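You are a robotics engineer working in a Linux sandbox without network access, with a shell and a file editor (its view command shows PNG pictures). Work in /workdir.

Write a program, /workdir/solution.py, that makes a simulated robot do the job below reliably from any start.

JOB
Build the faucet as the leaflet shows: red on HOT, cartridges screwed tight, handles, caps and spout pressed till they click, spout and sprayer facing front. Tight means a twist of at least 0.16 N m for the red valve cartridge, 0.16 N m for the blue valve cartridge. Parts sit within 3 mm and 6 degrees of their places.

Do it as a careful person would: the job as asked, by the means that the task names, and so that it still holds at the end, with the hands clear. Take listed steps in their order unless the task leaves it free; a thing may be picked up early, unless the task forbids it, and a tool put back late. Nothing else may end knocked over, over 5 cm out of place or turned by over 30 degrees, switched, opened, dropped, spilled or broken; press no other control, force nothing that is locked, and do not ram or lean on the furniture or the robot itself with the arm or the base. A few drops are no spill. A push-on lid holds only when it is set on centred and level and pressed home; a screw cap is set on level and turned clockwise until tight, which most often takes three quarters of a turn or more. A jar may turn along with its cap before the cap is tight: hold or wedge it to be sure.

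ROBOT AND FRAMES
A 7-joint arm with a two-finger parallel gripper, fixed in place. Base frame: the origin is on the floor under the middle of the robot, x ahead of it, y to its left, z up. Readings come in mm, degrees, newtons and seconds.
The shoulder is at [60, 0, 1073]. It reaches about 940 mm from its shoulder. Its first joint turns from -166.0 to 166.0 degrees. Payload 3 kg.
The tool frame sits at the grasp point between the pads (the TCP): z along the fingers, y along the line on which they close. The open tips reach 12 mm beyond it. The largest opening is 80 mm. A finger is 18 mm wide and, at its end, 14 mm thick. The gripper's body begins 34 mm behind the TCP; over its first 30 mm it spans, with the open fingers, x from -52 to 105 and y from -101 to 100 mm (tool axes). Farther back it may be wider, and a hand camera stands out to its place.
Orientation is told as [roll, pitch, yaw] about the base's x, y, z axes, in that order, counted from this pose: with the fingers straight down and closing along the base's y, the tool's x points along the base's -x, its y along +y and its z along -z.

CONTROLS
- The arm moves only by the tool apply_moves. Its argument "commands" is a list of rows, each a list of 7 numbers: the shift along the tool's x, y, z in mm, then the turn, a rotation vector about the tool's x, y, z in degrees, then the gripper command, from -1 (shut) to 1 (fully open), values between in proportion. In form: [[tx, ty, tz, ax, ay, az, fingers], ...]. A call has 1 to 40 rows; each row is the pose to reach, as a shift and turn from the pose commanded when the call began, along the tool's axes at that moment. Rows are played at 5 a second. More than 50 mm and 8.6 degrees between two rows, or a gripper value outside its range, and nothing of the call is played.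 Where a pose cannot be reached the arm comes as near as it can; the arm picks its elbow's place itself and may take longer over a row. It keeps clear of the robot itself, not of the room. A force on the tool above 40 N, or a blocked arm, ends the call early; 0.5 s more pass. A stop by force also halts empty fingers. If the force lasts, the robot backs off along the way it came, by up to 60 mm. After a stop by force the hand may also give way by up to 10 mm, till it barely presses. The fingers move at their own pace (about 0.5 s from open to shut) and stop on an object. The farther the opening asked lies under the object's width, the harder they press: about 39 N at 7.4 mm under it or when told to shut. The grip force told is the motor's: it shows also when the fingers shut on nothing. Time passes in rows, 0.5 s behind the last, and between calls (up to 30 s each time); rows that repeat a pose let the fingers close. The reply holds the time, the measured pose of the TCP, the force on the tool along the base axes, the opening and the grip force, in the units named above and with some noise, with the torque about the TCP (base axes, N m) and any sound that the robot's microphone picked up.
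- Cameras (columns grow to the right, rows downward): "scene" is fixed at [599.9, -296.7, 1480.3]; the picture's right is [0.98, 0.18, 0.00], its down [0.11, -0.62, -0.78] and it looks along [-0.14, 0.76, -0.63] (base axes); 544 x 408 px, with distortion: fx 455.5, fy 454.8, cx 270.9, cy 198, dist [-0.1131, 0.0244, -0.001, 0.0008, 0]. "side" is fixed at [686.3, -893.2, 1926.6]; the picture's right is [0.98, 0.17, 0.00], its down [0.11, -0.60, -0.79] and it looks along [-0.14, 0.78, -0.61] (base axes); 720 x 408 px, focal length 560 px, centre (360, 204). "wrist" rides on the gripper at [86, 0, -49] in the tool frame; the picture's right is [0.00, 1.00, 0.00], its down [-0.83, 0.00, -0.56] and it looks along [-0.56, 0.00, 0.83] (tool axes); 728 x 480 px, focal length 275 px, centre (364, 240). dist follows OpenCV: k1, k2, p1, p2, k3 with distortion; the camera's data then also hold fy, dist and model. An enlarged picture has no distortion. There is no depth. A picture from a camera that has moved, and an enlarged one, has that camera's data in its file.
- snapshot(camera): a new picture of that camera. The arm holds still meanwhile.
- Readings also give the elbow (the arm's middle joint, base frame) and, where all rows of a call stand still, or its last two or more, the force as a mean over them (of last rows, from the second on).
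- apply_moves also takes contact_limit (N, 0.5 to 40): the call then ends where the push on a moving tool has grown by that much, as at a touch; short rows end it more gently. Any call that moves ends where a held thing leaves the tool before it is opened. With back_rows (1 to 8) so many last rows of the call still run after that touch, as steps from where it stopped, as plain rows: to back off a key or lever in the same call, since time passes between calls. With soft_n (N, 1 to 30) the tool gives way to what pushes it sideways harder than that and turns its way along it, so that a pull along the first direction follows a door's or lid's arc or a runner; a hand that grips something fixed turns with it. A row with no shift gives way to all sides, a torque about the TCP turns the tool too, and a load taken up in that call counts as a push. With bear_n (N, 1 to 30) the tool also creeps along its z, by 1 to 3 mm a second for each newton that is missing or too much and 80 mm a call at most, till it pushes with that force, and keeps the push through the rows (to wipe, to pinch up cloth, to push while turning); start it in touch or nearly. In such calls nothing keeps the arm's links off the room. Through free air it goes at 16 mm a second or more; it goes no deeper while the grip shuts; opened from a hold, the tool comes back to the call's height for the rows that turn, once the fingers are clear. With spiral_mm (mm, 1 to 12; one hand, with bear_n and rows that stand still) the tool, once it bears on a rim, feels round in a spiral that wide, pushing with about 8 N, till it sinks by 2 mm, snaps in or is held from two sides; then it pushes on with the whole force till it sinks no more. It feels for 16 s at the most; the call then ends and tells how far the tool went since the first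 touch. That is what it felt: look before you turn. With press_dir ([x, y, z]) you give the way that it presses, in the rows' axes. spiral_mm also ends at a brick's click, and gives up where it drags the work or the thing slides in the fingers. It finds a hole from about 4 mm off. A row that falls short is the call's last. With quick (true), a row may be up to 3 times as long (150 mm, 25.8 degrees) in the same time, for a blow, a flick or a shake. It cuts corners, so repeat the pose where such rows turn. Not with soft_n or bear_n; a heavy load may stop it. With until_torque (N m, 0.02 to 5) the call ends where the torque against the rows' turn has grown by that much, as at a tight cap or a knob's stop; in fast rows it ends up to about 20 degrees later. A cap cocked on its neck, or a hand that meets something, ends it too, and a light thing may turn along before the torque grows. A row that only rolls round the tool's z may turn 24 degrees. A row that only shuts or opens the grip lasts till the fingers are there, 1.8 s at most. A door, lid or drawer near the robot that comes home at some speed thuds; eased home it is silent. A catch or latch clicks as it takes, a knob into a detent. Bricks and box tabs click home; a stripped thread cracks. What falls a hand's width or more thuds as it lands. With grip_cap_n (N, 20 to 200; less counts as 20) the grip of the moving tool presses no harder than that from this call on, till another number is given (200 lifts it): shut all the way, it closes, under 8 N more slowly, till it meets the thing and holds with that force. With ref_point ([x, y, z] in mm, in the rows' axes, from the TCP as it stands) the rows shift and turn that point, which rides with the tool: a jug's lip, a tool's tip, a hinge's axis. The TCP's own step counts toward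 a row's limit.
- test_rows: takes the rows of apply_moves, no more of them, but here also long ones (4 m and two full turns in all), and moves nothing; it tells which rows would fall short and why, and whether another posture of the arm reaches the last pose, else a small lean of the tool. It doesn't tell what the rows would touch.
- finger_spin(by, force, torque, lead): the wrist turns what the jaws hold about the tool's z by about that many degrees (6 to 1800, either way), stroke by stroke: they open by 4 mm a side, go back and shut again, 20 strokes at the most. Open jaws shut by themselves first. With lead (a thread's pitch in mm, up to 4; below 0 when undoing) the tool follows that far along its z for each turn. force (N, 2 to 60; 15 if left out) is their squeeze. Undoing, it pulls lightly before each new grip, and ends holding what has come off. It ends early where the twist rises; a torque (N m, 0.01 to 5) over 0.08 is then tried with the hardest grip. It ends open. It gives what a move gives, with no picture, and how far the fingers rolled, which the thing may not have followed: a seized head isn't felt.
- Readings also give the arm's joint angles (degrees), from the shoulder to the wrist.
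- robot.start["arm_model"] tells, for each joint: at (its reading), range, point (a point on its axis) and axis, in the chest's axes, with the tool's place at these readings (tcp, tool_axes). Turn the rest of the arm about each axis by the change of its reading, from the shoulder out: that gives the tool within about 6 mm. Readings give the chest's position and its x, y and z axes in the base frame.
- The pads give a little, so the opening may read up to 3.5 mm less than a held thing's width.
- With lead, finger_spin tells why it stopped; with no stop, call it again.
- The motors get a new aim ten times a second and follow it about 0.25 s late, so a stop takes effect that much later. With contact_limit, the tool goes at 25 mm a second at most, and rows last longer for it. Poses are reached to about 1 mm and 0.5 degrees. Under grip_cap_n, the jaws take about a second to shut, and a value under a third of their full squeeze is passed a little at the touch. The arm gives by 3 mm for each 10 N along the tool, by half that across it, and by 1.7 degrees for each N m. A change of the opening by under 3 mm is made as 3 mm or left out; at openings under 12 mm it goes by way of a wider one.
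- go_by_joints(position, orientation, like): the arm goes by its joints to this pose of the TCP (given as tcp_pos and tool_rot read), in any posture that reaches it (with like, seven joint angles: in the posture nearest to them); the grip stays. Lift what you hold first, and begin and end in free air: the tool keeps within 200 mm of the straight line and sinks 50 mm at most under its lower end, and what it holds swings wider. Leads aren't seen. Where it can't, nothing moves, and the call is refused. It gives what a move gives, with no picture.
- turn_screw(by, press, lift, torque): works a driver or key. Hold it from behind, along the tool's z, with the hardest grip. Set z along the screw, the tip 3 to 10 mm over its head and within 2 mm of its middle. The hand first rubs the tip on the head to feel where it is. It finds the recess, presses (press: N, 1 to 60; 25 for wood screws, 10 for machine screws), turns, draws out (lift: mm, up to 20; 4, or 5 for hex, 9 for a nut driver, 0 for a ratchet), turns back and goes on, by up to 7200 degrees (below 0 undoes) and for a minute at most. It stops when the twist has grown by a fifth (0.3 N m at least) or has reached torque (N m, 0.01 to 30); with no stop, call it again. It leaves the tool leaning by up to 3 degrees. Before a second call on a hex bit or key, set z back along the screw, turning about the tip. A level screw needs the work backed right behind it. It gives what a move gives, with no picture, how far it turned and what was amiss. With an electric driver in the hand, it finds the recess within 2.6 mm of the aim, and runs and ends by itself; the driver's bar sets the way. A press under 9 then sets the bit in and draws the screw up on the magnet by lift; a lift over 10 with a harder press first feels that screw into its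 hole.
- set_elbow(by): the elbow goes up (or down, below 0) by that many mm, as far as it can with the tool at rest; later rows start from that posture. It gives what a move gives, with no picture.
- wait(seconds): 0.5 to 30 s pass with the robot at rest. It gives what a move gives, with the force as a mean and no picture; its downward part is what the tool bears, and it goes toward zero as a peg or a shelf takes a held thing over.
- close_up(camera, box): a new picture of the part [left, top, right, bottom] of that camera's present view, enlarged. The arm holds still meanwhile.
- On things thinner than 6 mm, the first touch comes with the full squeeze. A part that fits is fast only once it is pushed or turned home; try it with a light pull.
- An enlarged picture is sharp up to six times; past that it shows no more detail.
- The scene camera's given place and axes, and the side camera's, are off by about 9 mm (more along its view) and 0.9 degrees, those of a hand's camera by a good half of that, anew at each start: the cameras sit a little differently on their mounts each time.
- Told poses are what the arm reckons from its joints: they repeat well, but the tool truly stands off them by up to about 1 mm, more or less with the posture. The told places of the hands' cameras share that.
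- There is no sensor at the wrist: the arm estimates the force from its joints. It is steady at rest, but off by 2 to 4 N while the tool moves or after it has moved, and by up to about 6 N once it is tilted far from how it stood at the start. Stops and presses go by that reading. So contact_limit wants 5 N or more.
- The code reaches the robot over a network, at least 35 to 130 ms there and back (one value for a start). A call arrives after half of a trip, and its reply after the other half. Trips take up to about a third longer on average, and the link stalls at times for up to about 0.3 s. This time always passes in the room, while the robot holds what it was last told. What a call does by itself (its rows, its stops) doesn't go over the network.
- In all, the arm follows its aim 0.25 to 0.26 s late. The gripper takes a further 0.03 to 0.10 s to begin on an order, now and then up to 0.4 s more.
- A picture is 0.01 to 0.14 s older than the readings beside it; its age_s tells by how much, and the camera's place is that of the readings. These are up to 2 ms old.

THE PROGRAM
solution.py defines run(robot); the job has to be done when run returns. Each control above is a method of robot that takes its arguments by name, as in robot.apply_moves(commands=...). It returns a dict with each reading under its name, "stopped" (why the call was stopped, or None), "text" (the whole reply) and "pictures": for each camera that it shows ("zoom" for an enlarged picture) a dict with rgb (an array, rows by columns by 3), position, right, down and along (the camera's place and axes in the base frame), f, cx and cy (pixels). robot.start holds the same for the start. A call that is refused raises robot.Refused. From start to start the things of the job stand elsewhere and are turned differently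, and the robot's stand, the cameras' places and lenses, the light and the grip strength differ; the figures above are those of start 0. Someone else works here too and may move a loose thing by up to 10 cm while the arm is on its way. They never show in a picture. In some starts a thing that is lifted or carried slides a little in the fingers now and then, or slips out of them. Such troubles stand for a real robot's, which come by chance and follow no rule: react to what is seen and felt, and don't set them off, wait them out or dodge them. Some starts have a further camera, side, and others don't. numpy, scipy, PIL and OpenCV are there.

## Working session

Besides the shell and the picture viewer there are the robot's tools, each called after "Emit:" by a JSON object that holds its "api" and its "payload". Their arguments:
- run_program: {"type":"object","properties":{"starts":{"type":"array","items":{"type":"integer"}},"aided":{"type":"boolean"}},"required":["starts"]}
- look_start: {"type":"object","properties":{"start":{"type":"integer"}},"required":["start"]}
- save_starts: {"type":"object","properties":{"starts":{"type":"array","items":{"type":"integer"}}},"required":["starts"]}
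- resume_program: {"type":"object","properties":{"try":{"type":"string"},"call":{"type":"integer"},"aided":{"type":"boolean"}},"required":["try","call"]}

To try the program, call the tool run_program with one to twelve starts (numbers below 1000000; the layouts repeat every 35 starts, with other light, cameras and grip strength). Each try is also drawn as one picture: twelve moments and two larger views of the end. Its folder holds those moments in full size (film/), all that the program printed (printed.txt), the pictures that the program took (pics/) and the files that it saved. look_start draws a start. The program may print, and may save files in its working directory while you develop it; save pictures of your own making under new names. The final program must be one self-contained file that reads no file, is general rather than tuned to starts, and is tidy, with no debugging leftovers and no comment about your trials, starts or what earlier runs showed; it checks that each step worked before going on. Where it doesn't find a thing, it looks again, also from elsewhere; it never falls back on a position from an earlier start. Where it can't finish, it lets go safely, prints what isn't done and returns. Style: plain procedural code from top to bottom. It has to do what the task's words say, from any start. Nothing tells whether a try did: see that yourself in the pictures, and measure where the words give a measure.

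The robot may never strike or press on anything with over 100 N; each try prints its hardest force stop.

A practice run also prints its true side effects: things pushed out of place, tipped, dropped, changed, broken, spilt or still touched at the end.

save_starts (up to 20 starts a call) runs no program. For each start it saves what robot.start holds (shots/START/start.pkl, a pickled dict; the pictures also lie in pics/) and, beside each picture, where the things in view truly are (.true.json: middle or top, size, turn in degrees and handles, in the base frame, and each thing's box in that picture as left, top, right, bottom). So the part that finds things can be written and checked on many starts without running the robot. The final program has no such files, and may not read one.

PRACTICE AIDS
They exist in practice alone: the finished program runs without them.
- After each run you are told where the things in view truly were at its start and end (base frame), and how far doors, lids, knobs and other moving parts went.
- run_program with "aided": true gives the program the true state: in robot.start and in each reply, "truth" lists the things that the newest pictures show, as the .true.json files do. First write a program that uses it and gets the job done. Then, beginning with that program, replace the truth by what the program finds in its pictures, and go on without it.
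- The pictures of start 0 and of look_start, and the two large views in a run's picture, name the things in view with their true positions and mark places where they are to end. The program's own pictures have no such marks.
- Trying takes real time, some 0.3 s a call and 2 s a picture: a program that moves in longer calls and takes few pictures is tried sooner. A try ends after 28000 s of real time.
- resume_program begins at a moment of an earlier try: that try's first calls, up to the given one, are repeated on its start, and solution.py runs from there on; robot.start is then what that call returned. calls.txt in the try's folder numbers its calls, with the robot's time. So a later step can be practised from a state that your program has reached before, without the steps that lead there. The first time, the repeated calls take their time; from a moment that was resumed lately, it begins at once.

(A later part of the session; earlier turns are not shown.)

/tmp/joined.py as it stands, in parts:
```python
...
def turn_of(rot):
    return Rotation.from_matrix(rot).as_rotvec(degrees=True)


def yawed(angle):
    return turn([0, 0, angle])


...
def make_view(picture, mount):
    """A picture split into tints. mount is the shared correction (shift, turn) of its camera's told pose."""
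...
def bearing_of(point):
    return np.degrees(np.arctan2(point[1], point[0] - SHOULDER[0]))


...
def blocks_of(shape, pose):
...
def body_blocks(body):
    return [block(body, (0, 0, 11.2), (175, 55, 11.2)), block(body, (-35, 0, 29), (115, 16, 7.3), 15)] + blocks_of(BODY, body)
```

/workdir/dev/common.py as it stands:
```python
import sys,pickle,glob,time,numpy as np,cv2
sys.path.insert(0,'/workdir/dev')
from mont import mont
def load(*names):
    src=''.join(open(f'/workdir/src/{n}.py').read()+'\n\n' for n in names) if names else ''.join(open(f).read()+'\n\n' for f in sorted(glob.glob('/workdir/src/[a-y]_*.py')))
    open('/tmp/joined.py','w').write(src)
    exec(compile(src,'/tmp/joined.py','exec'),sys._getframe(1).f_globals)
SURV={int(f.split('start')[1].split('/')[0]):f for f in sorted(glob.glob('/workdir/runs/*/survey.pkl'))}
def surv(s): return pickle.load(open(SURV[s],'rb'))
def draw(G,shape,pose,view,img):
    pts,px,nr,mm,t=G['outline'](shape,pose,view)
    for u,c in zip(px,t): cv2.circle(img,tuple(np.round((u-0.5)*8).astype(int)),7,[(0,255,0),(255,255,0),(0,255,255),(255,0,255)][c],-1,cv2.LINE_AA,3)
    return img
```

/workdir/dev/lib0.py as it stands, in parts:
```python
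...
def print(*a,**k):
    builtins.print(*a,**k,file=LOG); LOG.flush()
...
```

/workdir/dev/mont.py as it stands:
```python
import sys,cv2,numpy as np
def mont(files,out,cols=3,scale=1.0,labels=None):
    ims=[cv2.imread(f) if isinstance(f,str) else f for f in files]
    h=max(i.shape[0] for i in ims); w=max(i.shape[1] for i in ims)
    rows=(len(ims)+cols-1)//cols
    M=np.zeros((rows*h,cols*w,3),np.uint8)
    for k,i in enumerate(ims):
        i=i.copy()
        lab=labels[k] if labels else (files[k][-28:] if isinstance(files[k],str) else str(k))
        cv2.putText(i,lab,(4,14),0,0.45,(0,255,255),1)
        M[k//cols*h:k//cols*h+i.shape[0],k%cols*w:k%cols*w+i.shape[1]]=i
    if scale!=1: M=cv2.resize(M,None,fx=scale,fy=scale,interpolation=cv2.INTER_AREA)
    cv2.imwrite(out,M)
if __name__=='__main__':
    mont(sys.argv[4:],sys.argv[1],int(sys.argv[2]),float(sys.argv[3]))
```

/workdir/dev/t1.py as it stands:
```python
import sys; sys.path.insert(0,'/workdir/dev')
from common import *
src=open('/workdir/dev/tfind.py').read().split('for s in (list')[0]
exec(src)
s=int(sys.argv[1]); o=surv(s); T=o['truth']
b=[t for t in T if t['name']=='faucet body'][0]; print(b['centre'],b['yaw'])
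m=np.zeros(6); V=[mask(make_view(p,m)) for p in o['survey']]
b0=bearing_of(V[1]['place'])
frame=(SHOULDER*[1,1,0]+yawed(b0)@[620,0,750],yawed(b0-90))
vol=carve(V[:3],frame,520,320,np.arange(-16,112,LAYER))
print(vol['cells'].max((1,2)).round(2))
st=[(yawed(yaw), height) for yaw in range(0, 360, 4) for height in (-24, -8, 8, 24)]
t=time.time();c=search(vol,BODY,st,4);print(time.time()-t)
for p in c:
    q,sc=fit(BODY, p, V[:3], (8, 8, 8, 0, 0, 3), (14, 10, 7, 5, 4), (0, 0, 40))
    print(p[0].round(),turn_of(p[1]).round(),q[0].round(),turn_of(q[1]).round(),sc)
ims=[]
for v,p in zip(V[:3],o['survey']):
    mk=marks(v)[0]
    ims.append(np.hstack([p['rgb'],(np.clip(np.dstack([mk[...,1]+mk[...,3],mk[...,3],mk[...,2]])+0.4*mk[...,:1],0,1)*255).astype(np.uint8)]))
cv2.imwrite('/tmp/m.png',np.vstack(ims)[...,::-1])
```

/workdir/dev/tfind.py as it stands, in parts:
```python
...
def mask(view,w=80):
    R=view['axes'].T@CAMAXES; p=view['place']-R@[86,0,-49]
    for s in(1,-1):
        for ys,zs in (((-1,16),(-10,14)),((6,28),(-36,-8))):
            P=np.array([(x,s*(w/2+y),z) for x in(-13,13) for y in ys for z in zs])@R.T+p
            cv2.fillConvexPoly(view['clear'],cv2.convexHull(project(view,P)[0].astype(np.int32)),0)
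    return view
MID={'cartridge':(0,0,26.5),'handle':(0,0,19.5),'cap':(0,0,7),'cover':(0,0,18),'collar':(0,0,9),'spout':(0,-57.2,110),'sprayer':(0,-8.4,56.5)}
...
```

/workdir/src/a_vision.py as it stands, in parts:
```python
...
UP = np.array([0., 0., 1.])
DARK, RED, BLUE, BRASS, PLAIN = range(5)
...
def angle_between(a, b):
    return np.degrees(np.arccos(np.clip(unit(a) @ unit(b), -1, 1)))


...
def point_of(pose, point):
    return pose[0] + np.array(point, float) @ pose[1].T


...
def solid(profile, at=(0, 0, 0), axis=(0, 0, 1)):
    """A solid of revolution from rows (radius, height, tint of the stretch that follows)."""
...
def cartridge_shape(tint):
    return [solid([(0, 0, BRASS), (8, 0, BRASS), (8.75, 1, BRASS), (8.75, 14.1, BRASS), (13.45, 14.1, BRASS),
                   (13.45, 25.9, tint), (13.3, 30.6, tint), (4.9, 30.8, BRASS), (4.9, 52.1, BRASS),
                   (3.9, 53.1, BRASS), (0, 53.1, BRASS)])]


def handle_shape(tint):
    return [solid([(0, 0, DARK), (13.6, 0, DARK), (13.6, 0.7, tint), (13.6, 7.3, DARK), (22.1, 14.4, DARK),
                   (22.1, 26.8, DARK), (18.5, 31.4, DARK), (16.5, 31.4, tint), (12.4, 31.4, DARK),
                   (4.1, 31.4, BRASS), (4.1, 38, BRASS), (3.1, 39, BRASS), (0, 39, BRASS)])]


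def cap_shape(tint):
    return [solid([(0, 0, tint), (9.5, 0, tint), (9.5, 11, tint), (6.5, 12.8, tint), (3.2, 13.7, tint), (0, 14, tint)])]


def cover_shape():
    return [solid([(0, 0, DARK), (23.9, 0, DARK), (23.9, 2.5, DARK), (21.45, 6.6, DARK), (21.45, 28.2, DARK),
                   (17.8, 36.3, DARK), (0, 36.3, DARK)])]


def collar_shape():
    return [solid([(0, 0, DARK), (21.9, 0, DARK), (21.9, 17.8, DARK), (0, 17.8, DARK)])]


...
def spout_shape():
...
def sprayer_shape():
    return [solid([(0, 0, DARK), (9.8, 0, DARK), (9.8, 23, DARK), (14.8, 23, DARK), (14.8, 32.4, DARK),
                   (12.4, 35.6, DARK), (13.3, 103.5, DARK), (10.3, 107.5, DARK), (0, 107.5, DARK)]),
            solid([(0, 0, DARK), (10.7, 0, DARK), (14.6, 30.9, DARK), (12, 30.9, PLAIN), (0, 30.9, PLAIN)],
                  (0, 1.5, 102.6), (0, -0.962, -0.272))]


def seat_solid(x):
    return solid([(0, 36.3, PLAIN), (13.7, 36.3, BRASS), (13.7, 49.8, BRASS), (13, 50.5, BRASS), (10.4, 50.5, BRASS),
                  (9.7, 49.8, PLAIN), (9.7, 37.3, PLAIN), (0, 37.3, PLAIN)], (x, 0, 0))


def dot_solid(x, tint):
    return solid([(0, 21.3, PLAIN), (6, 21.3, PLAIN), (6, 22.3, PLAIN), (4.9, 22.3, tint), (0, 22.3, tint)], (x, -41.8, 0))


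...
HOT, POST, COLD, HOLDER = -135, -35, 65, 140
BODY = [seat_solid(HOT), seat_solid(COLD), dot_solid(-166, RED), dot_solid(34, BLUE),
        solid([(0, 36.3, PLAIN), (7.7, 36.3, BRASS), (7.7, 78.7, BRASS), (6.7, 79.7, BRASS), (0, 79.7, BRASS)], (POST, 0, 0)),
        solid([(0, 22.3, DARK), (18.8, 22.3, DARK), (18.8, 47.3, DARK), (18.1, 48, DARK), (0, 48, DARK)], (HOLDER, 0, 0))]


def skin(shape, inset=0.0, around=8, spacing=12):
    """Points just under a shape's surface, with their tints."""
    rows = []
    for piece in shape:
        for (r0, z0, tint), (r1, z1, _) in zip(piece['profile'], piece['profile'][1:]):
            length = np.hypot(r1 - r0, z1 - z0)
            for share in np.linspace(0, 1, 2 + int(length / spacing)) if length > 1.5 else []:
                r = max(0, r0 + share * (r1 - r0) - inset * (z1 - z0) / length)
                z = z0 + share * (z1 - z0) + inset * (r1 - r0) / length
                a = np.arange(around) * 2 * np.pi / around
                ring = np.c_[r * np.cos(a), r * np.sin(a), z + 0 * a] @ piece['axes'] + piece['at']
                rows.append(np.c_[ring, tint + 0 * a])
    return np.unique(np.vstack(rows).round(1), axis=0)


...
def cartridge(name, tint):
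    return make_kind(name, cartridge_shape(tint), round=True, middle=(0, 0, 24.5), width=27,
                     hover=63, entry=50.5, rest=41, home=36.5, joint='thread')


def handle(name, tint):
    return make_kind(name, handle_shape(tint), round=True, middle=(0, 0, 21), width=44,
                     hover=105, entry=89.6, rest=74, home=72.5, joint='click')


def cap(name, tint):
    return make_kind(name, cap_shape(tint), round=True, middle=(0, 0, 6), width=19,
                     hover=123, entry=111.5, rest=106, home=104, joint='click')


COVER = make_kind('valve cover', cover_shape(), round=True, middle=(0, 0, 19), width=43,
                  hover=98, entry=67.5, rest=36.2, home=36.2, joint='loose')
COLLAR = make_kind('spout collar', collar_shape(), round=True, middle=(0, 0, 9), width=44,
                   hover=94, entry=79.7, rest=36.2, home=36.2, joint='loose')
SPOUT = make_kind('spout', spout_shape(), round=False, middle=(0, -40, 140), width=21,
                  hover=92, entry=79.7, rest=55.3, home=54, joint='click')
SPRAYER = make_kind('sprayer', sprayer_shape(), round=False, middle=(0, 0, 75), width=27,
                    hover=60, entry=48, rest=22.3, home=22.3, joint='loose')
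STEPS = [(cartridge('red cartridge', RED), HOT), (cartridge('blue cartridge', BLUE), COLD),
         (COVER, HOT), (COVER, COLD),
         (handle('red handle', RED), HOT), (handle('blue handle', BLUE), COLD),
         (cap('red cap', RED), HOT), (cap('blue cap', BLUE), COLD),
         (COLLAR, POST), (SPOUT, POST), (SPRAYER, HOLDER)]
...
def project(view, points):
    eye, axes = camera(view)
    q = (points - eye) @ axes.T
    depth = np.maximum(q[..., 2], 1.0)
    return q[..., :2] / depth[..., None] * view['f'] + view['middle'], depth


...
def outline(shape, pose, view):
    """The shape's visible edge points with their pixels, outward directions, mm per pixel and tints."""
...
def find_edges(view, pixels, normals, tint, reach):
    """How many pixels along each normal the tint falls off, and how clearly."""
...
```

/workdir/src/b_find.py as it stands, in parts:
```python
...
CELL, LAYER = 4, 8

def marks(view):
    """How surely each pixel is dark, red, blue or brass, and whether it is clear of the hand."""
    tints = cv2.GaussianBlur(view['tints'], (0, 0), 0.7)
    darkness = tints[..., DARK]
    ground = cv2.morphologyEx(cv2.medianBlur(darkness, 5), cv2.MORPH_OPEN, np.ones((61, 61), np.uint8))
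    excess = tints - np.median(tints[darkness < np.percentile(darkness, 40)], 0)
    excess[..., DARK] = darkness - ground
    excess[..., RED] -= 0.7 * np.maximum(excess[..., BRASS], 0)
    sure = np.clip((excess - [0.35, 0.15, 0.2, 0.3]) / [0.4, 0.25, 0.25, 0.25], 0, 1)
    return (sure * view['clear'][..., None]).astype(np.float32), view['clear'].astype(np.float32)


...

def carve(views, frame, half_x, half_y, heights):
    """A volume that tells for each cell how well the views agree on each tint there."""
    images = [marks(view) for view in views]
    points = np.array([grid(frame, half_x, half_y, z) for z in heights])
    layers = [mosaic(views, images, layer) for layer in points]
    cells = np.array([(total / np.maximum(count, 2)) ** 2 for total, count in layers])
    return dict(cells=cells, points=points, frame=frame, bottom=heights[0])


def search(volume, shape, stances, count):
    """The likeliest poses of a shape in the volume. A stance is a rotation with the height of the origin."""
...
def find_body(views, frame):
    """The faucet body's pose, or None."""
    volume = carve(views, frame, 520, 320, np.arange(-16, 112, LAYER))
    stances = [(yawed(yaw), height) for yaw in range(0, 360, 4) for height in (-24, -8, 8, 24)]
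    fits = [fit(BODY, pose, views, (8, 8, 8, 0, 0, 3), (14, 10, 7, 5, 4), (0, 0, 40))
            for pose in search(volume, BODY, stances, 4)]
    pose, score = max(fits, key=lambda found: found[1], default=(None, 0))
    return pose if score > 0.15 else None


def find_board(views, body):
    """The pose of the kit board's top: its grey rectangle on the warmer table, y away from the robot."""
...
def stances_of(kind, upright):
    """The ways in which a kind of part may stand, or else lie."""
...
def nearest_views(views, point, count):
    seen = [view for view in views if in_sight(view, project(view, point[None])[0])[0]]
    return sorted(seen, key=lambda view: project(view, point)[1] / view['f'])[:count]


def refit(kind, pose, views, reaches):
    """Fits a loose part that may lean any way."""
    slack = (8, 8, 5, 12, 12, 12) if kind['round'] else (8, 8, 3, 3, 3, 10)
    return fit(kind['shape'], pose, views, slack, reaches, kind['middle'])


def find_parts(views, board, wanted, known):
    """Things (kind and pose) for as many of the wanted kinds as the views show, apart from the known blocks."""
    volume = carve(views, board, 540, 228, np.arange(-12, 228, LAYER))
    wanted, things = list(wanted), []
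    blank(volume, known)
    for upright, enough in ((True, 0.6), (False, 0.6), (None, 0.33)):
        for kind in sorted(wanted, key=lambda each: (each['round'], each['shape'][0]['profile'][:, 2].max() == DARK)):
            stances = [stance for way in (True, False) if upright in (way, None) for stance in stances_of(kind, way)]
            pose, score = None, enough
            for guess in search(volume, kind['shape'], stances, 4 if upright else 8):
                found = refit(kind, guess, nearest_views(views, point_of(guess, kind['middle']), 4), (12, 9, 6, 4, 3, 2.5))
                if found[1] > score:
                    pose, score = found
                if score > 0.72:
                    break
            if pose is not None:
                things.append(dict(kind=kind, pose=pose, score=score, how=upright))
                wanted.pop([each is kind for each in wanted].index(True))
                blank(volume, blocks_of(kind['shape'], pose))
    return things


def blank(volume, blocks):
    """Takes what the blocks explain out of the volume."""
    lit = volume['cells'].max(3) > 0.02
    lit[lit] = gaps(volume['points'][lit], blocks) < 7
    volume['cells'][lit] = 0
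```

View /tmp/m.png

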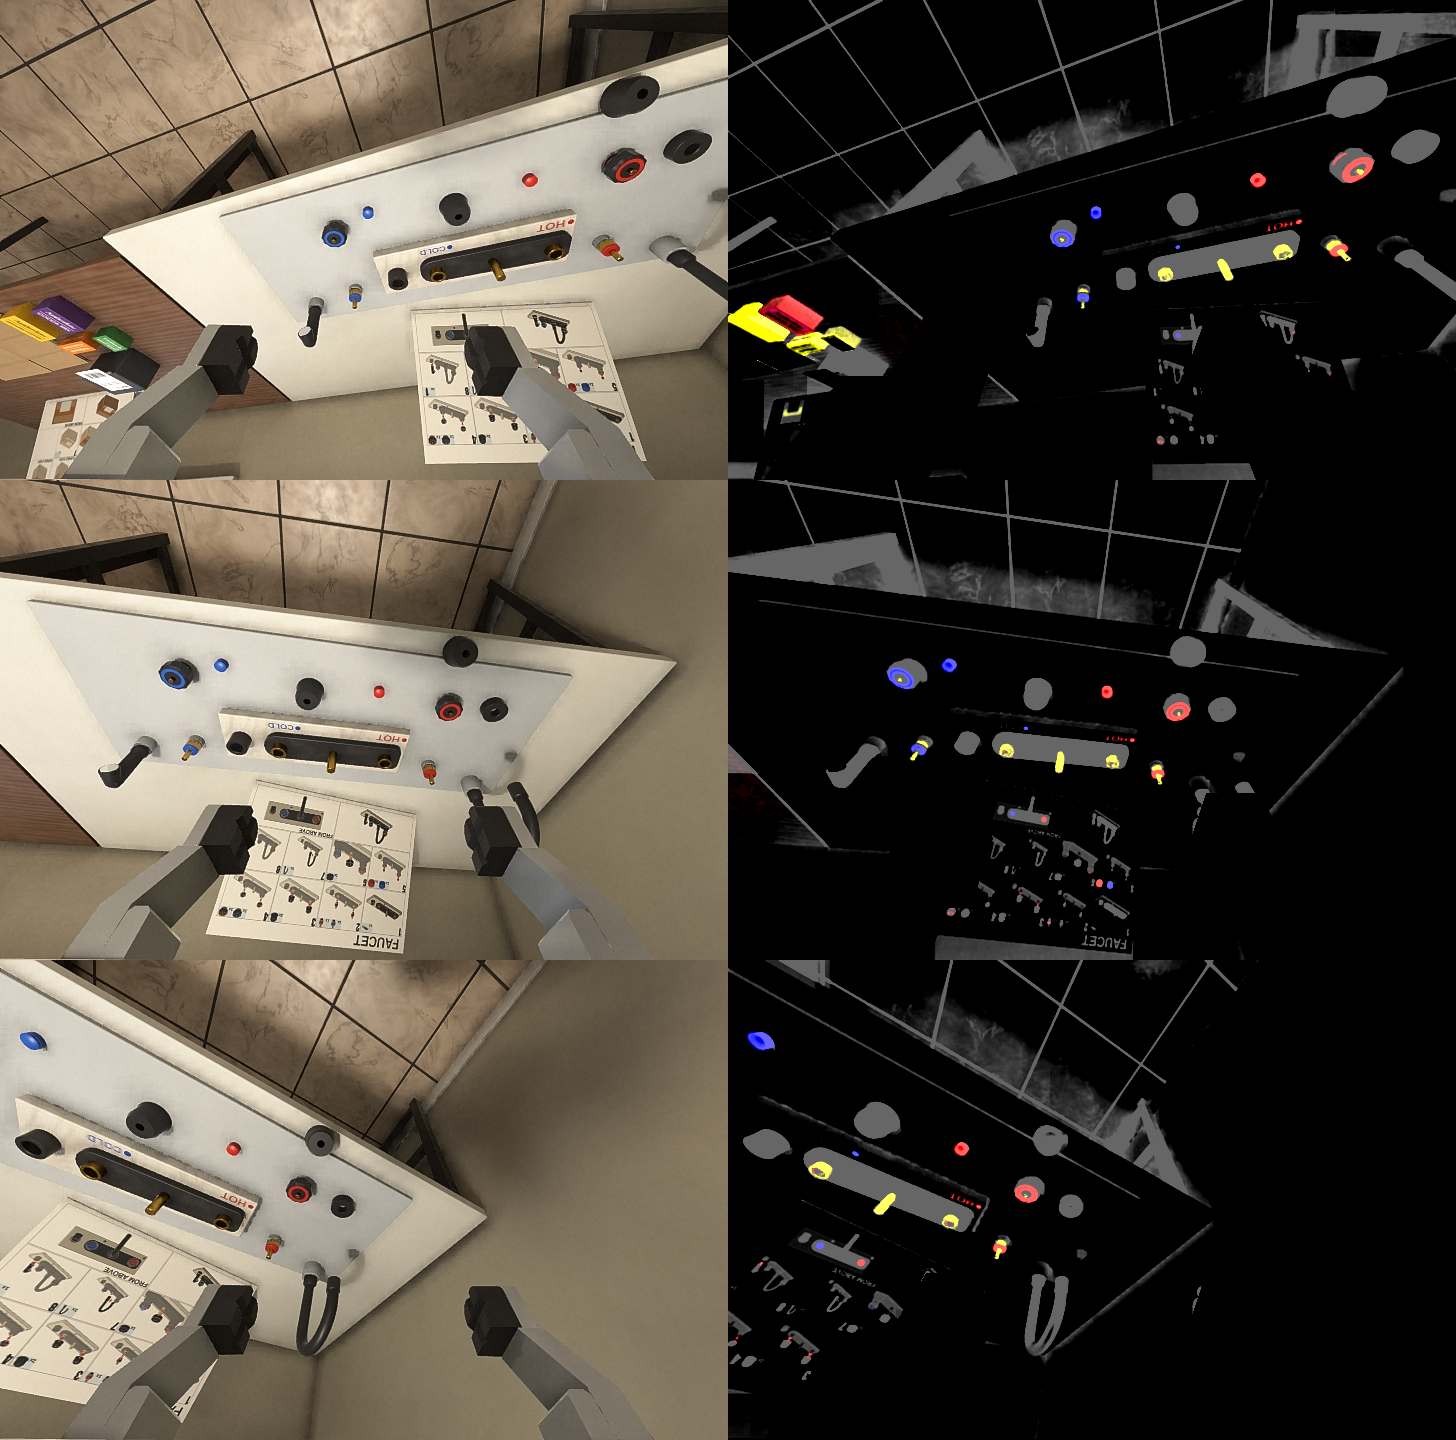

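```bash
cd /workdir; python3 - <<'EOF'
import re
p='src/a_vision.py'; s=open(p).read()
old=s[s.index("BODY = [seat_solid"):s.index("def skin(")]
new='''BODY = [seat_solid(HOT), seat_solid(COLD),
        solid([(0, 36.3, PLAIN), (7.7, 36.3, BRASS), (7.7, 78.7, BRASS), (6.7, 79.7, BRASS), (0, 79.7, BRASS)], (POST, 0, 0)),
        solid([(0, 22.3, DARK), (18.8, 22.3, DARK), (18.8, 47.3, DARK), (18.1, 48, DARK), (0, 48, DARK)], (HOLDER, 0, 0)),
        dot_solid(-166, RED), dot_solid(34, BLUE)]


'''
s=s.replace(old,new); open(p,'w').write(s)
p='src/b_find.py'; s=open(p).read()
s=s.replace("search(volume, BODY, stances, 4)","search(volume, BODY[:4], stances, 6)"); open(p,'w').write(s)
EOF
sed -i 's/search(vol,BODY,st,4)/search(vol,BODY[:4],st,6)/' dev/t1.py; python3 dev/t1.py 0 | tail -7; timeout 550 python3 dev/tfind.py
```

```text
0.45569515228271484
[554. 480. 742.] [  0.   0. -46.] [553. 480. 744.] [  0.   0. -47.] 0.49845895429094733
[431. 648. 726.] [  0.   0. -54.] [429. 639. 734.] [ -0.  -0. -52.] 0.15524974912086614
[494. 572. 726.] [  0.   0. -50.] [502. 579. 725.] [  0.  -0. -50.] 0.16308530696087342
[485. 548. 742.] [  0.   0. -46.] [482. 544. 750.] [ -0.  -0. -46.] 0.09375282757826252
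[574. 454. 742.] [  0.   0. 134.] [569. 448. 752.] [  0.  -0. 135.] 0.0719287815381042
[590. 481. 742.] [  0.   0. 146.] [590. 479. 745.] [ -0.   0. 148.] 0.06878388759388798
0 body [ 4.  7. -8.] -1 0.75 board [3. 4.] -1 n 11 t 1.3 1.4 12.6
       | sprayer e0.5 tilt 0+1 yaw-1 s0.62 True | spout e1.2 tilt 3-0 yaw-1 s0.47 None | red handle e1.6 tilt 0+2 yaw+0 s0.57 None | blue handle e1.7 tilt 0+3 yaw+0 s0.58 None
10 body [ 1.  0. -8.] 0 0.71 board [-0.  5.] 1 n 10 t 1.2 1.4 15.1
       | red cartridge e2.5 tilt 0+6 yaw+0 s0.62 True | spout collar e363.7 tilt 22-14 yaw+0 s0.72 True | spout e1.6 tilt 3-1 yaw-0 s0.47 None | blue cartridge e1.8 tilt 0+1 yaw+0 s0.60 None | red handle e439.5 tilt 0+2 yaw+0 s0.41 None
6 body [ 8.  1. -8.] -1 0.73 board [2. 3.] 0 n 10 t 1.2 1.3 15.4
       | blue cartridge e0.6 tilt 0+0 yaw+0 s0.63 True | red cap e1.4 tilt 0+4 yaw+0 s0.77 True | blue cap e0.6 tilt 0+4 yaw+0 s0.79 True | valve cover e1.6 tilt 0+4 yaw+0 s0.77 True | valve cover e296.2 tilt 0+27 yaw+0 s0.66 True | spout collar e417.3 tilt 25-24 yaw+0 s0.62 True | spout e2.2 tilt 3-1 yaw-1 s0.38 None | sprayer e1.0 tilt 0+1 yaw-1 s0.56 None | red cartridge e2.3 tilt 84-0 yaw+0 s0.52 None | red handle e1.3 tilt 0+2 yaw+0 s0.44 NoneTraceback (most recent call last):
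  File "/workdir/dev/tfind.py", line 19, in <module>
    e0=(body[0]-[*b['centre'][:2],752]).round(), round((turn_of(body[1])[2]-b['yaw']+180)%360-180)
        ~~~~^^^
TypeError: 'NoneType' object is not subscriptable
```

```bash
cd /workdir; python3 -c "
import sys; sys.path.insert(0,'dev')
from common import *; print(list(SURV))"; rm -f /tmp/m.png; python3 dev/t1.py 7 | tail -7
```

```text
[0, 10, 6, 12, 13, 19, 2, 20, 22, 26, 3, 32, 34, 7, 8]
0.4443705081939697
[524. 636. 742.] [  0.   0. 132.] [523. 633. 749.] [ -0.   0. 132.] 0.4061754836727328
[663. 487. 742.] [  0.   0. 136.] [661. 488. 751.] [  0.   0. 140.] 0.1787067357653185
[590. 556. 742.] [  0.   0. 132.] [590. 556. 745.] [  0.  -0. 133.] 0.11206384858619296
[505. 656. 742.] [  0.   0. -48.] [496. 652. 751.] [ -0.  -0. -50.] 0.09736752169555984
[439. 737. 742.] [  0.   0. -52.] [436. 725. 752.] [ -0.  -0. -52.] 0.11554169695719953
[683. 499. 726.] [  0.   0. 136.] [662. 488. 751.] [  0.   0. 140.] 0.1889806471124567
```

View /tmp/m.png

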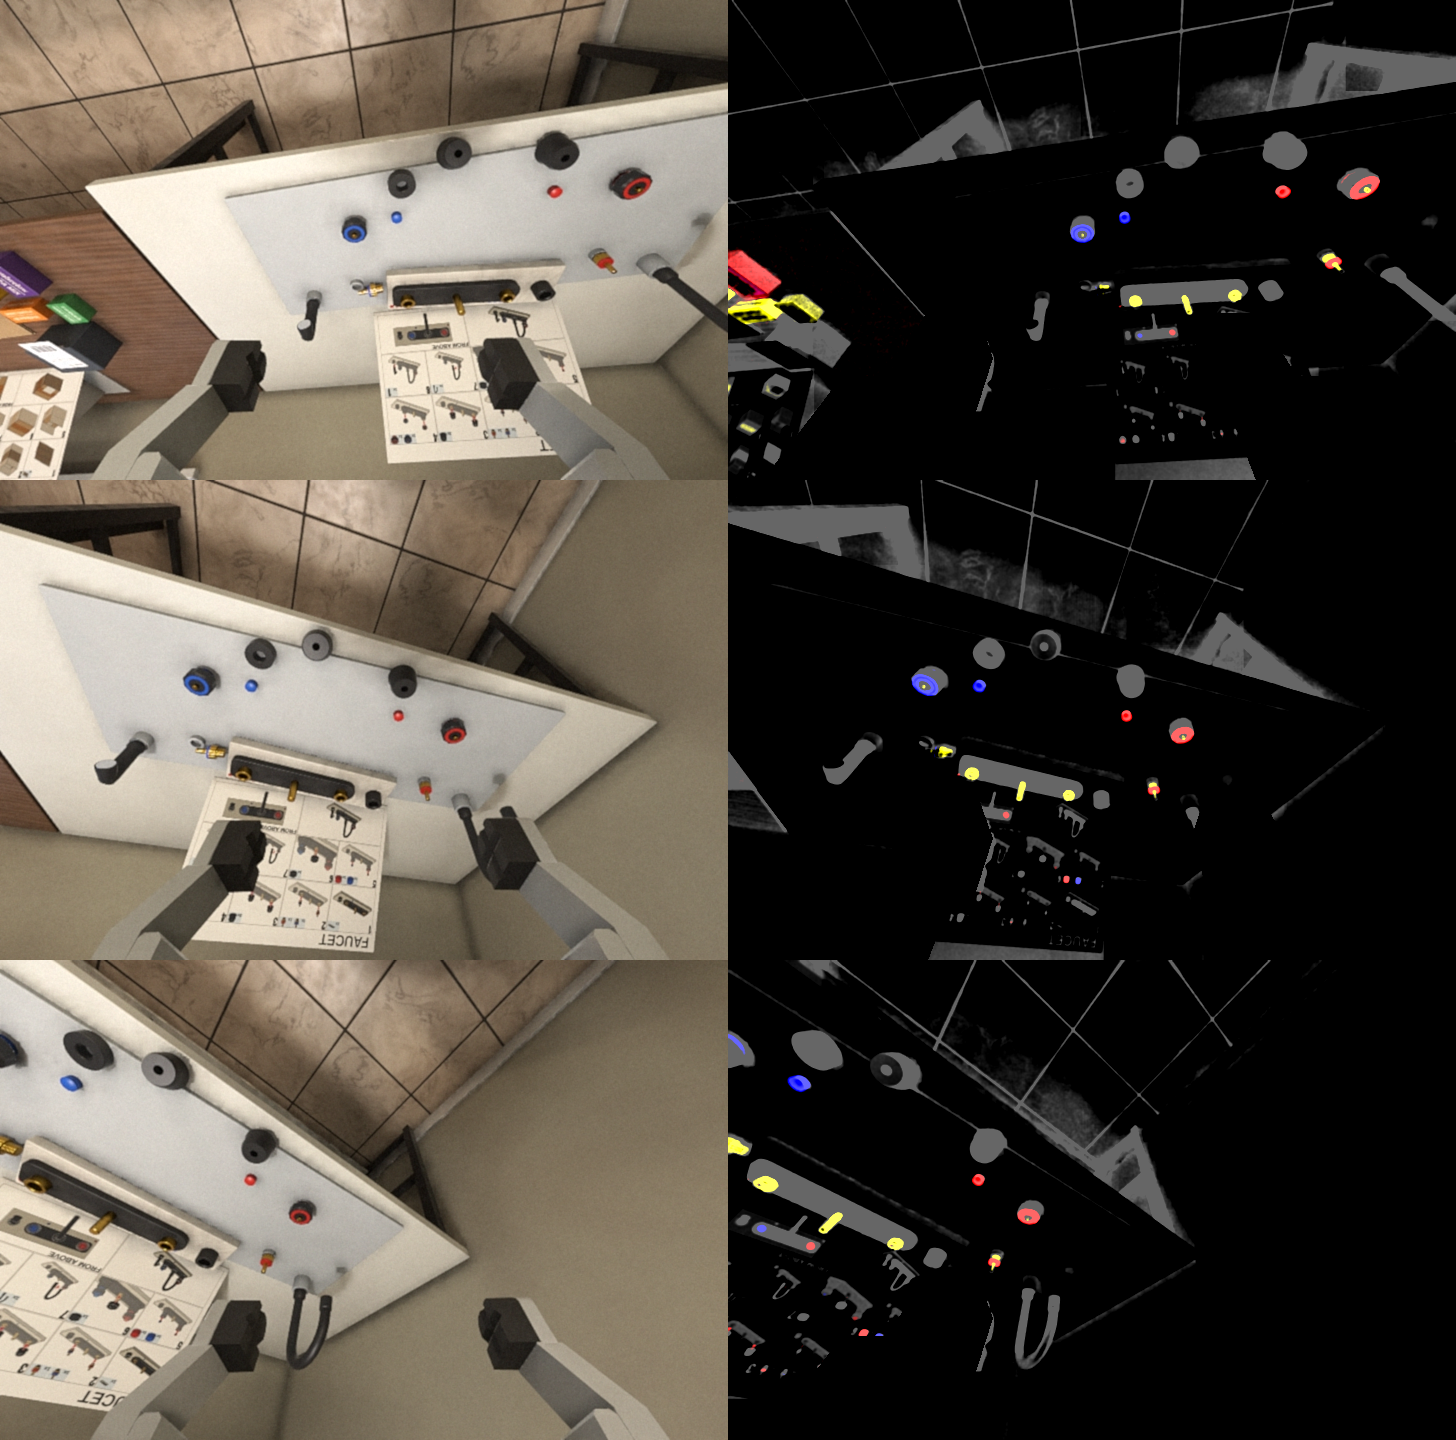

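```bash
cd /workdir; rm -f /tmp/m.png; python3 dev/t1.py 12 | (head -1; tail -7); python3 dev/t1.py 12 | tail -7
```

```text
[351.0, 512.0, 792.0] -45.0
0.4362468719482422
[286. 593. 758.] [  0.   0. -51.] [288. 599. 762.] [ -0.  -0. -52.] 0.08741865791173974
[313. 607. 758.] [  0.   0. -63.] [316. 608. 760.] [ -0.  -0. -67.] 0.05875891438072436
[394. 521. 758.] [  0.   0. 153.] [404. 537. 753.] [ -0.   0. 161.] 0.05572974594203953
[237. 682. 726.] [  0.   0. -51.] [241. 688. 724.] [  0.  -0. -50.] 0.1420967014081757
[373. 487. 758.] [  0.   0. 137.] [374. 486. 755.] [ -0.   0. 137.] 0.06842988250582105
[299. 609. 726.] [  0.   0. -47.] [302. 615. 726.] [ -0.  -0. -50.] 0.1307756425047996
```

View /tmp/m.png

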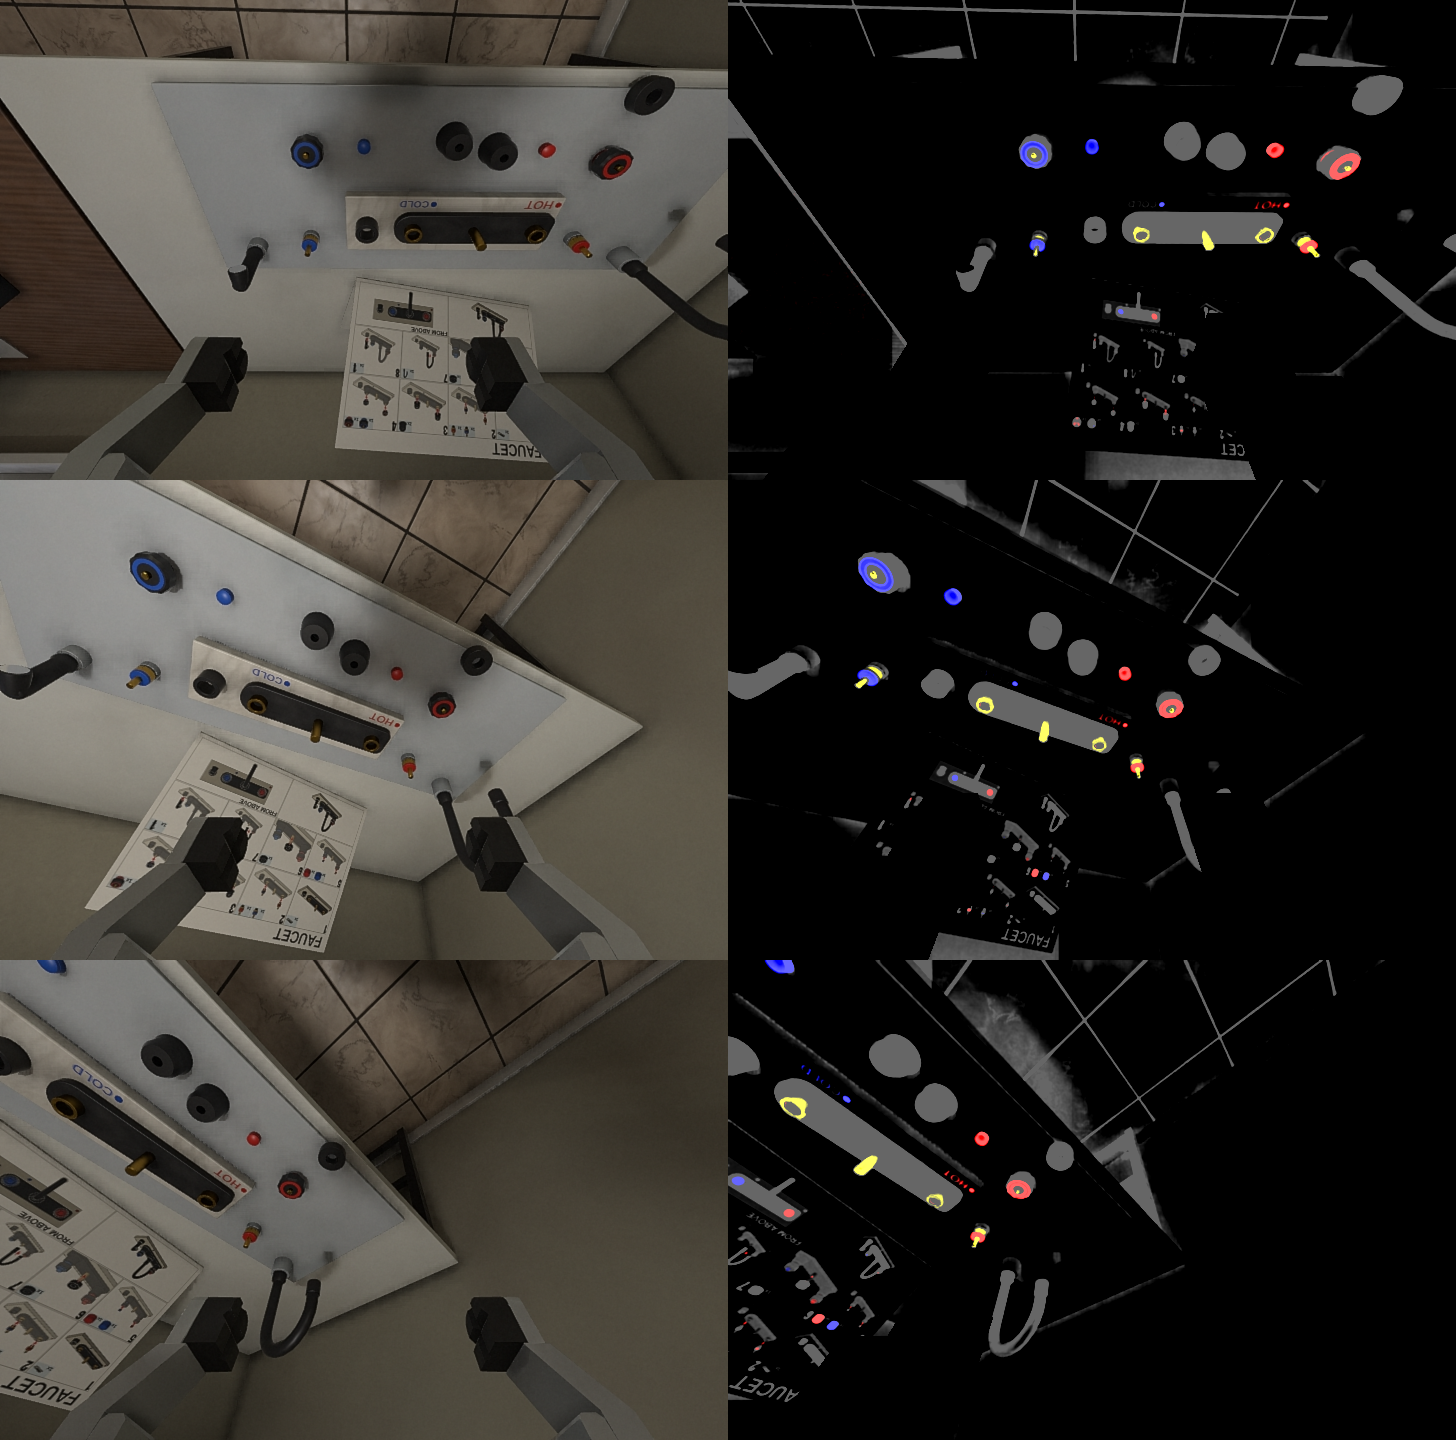

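```bash
cd /workdir; python3 - <<'EOF'
p='src/b_find.py'; s=open(p).read()
s=s.replace('''def marks(view):
    """How surely each pixel is dark, red, blue or brass, and whether it is clear of the hand."""''','''def marks(view, spread):
    """How surely each pixel or one near it is dark, red, blue or brass, and whether it is clear of the hand."""''')
s=s.replace('''    return (sure * view['clear'][..., None]).astype(np.float32), view['clear'].astype(np.float32)''','''    sure = cv2.dilate(sure.astype(np.float32), np.ones((spread, spread), np.uint8))
    return sure * view['clear'][..., None], view['clear'].astype(np.float32)''')
s=s.replace("def carve(views, frame, half_x, half_y, heights):","def carve(views, frame, half_x, half_y, heights, spread=1):").replace("marks(view) for view","marks(view, spread) for view")
s=s.replace("np.arange(-16, 112, LAYER))\n    stances","np.arange(-24, 112, LAYER), 7)\n    deck = [solid([(0, 26, DARK), (28, 26, DARK), (28, 38, DARK), (0, 38, DARK)], (x, 0, 0)) for x in (-85, 15)]\n    stances")
s=s.replace("for height in (-24, -8, 8, 24)]","for height in (-24, -12, 0, 12, 24)]").replace("BODY[:4], stances","BODY[:4] + deck, stances")
s=s.replace("    pose, score = max(fits","    print([round(f[1],2) for f in fits])\n    pose, score = max(fits")
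open(p,'w').write(s)
EOF
cat > dev/t2.py <<'EOF'
exec(open('/workdir/dev/tfind.py').read().split('for s in (list')[0])
for s in SURV:
    o=surv(s); T=o['truth']
    b=[t for t in T if t['name']=='faucet body'][0]; bd=[t for t in T if t['name']=='gray kit board'][0]
    m=np.zeros(6); V=[mask(make_view(p,m)) for p in o['survey']]
    b0=bearing_of(V[1]['place'])
    body=find_body(V[:3],(SHOULDER*[1,1,0]+yawed(b0)@[620,0,750],yawed(b0-90)))
    e0=(body[0]-[*b['centre'][:2],752]).round(), round((turn_of(body[1])[2]-b['yaw']+180)%360-180)
    body,sc=fit(BODY,body,[mask(make_view(c[1],m)) for c in o['cal']],[8,8,8,0,0,2],(12,10,8,5,3,2,1.2,1),mount_slack=[6,6,6,.6,.6,.6])
    board=find_board(V,body)
    print(s,'body',*e0,'%.2f'%sc,'board',(board[0]-[*bd['centre'][:2],752]).round()[:2],round(turn_of(board[1])[2]-bd['yaw']))
    pickle.dump((m,body,board),open(f'/tmp/cal{s}.pkl','wb'))
EOF
python3 dev/t2.py
```

```text
[np.float64(0.5), np.float64(0.5), np.float64(0.35), np.float64(0.35), np.float64(0.14), np.float64(0.11)]
0 body [ 4.  7. -8.] -1 0.75 board [3. 4.] -1
[np.float64(0.62), np.float64(0.42), np.float64(0.62), np.float64(0.42), np.float64(0.1), np.float64(0.08)]
10 body [ 1.  0. -7.] 0 0.72 board [-0.  5.] 1
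[np.float64(0.61), np.float64(0.39), np.float64(0.61), np.float64(0.39), np.float64(0.09), np.float64(0.08)]
6 body [ 8.  1. -8.] -1 0.74 board [2. 3.] 0
[np.float64(0.56), np.float64(0.35), np.float64(0.56), np.float64(0.56), np.float64(0.35), np.float64(0.35)]
12 body [7. 3. 2.] 0 0.68 board [3. 3.] 1
[np.float64(0.3), np.float64(0.29), np.float64(0.2), np.float64(0.17), np.float64(0.27), np.float64(0.2)]
13 body [ 7. -7.  5.] 2 0.80 board [ 1. -5.] 1
[np.float64(0.37), np.float64(0.37), np.float64(0.24), np.float64(0.37), np.float64(0.24), np.float64(0.25)]
19 body [ 4. -9.  3.] 1 0.75 board [-2. -2.] -1
[np.float64(0.4), np.float64(0.24), np.float64(0.4), np.float64(0.24), np.float64(0.11), np.float64(0.08)]
2 body [ 7.  8. -7.] 0 0.74 board [-1.  5.] 1
[np.float64(0.43), np.float64(0.3), np.float64(0.43), np.float64(0.29), np.float64(0.08), np.float64(0.07)]
20 body [  8.   0. -11.] 0 0.65 board [ 2. -1.] 0
[np.float64(0.24), np.float64(0.18), np.float64(0.24), np.float64(0.23), np.float64(0.15), np.float64(0.18)]
22 body [-5.  4. -3.] 1 0.67 board [-0.  0.] 0
[np.float64(0.45), np.float64(0.29), np.float64(0.45), np.float64(0.45), np.float64(0.29), np.float64(0.07)]
26 body [-0.  7.  0.] 0 0.68 board [ 2. -2.] 0
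[np.float64(0.67), np.float64(0.67), np.float64(0.43), np.float64(0.67), np.float64(0.42), np.float64(0.14)]
3 body [ 2.  4. -1.] 0 0.74 board [1. 1.] 0
[np.float64(0.36), np.float64(0.24), np.float64(0.37), np.float64(0.36), np.float64(0.24), np.float64(0.24)]
32 body [-6. -5. -0.] -1 0.74 board [-0. -1.] 0
[np.float64(0.76), np.float64(0.76), np.float64(0.47), np.float64(0.76), np.float64(0.47), np.float64(0.47)]
34 body [-2. -3.  6.] -1 0.71 board [ 1. -3.] 0
[np.float64(0.4), np.float64(0.41), np.float64(0.32), np.float64(0.29), np.float64(0.41), np.float64(0.32)]
7 body [ 2. 10. -3.] 1 0.74 board [3. 2.] -1
[np.float64(0.43), np.float64(0.42), np.float64(0.32), np.float64(0.43), np.float64(0.32), np.float64(0.32)]
8 body [-10.   5.  -1.] 0 0.74 board [-0. -3.] 1
```

```bash
cd /workdir; sed -i '/print(\[round(f\[1\],2)/d' src/b_find.py; python3 - <<'EOF'
p='src/b_find.py'; s=open(p).read()
old=s[s.index("    wanted, things = list(wanted), []"):s.index("def blank(")]
new='''    things = []
    blank(volume, known)
    for kind in sorted(wanted, key=lambda each: each['rank']):
        pose, score = None, 0.3
        for upright in (True, False):
            for guess in search(volume, kind['shape'], stances_of(kind, upright), 4 if upright else 8):
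                if score < 0.7:
                    found = refit(kind, guess, nearest_views(views, point_of(guess, kind['middle']), 4), (12, 9, 6, 4, 3, 2.5))
                    pose, score = max((pose, score), found, key=lambda each: each[1])
        if pose is not None:
            things.append(dict(kind=kind, pose=pose, score=score, how=True))
            blank(volume, blocks_of(kind['shape'], pose))
    return things


'''
s=s.replace(old,new); open(p,'w').write(s)
p='src/a_vision.py'; s=open(p).read()
s=s.replace("cartridge_shape(tint), round=True,","cartridge_shape(tint), rank=3, round=True,").replace("handle_shape(tint), round=True,","handle_shape(tint), rank=2, round=True,").replace("cap_shape(tint), round=True,","cap_shape(tint), rank=4, round=True,")
s=s.replace("cover_shape(), round","cover_shape(), rank=5, round").replace("collar_shape(), round","collar_shape(), rank=6, round").replace("spout_shape(), round","spout_shape(), rank=0, round").replace("sprayer_shape(), round","sprayer_shape(), rank=1, round")
open(p,'w').write(s)
EOF
cat > dev/t3.py <<'EOF'
exec(open('/workdir/dev/tfind.py').read().split('for s in (list')[0])
show=len(sys.argv)==2
for s in (list(map(int,sys.argv[1:])) or SURV):
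    o=surv(s); T=o['truth']; m,body,board=pickle.load(open(f'/tmp/cal{s}.pkl','rb'))
    V=[mask(make_view(p,m)) for p in o['survey']]; t0=time.time()
    things=find_parts(V,board,[k for k,_ in STEPS],body_blocks(body))
    line='%d n%d t%.0f '%(s,len(things),time.time()-t0)+' '.join('%.2f'%t['score'] for t in things)
    for th in things:
        n=th['kind']['name']; c=point_of(th['pose'],MID[n.split()[-1]])
        t=min([t for t in T if all(w in t['name'] for w in n.split()) and (n!='spout' or 'goose' in t['name'])],key=lambda t:np.linalg.norm(c-t['centre']))
        e=np.linalg.norm(c-t['centre']); dt=angle_between(th['pose'][1][:,2],UP)-t['tilt']; dy=0 if th['kind']['round'] else (np.degrees(np.arctan2(th['pose'][1][1,0],th['pose'][1][0,0]))-t['yaw']+180)%360-180
        if e>3 or abs(dt)>7 or abs(dy)>4: line+='\n     %s e%.1f tilt %d%+.0f yaw%+.0f s%.2f'%(n,e,t['tilt'],dt,dy,th['score'])
    print(line)
    if show:
        rows=[]
        for th in things:
            row=[]; c=point_of(th['pose'],th['kind']['middle']); size=130 if th['kind']['name']=='spout' else 75 if th['kind']['name']=='sprayer' else 38
            for v in nearest_views(V,c,4):
                px,d=project(v,c); k=80/(size*v['f']/d); M=np.array([[k,0,80-k*(px[0]-.5)],[0,k,80-k*(px[1]-.5)]])
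                im=cv2.warpAffine(np.clip(v['rgb']*1.3,0,255).astype(np.uint8),M,(160,160),flags=cv2.INTER_CUBIC)
                pts,p2,nr,mm,t=outline(th['kind']['shape'],th['pose'],v); sh,tr=find_edges(v,p2,nr,t,2.5/np.median(mm)); ok=(abs(sh*mm)<np.hypot(.5,.6*mm))&(tr>.5)
                for u,g in zip(p2,ok): cv2.circle(im,tuple(np.round((k*(u-px)+80)*8).astype(int)),8,(0,255,0) if g else (255,0,255),-1,cv2.LINE_AA,3)
                row.append(im)
            rows.append(np.vstack(row+[np.zeros((160,160,3),np.uint8)]*(4-len(row))))
        cv2.imwrite('/tmp/m.png',np.hstack(rows)[...,::-1])
EOF
rm -f /tmp/m.png; python3 dev/t3.py 6
```

```text
6 n11 t10 0.39 0.55 0.44 0.46 0.52 0.63 0.77 0.78 0.76 0.66 0.50
     valve cover e296.2 tilt 0+27 yaw+0 s0.66
     spout collar e382.5 tilt 25-18 yaw+0 s0.50
```

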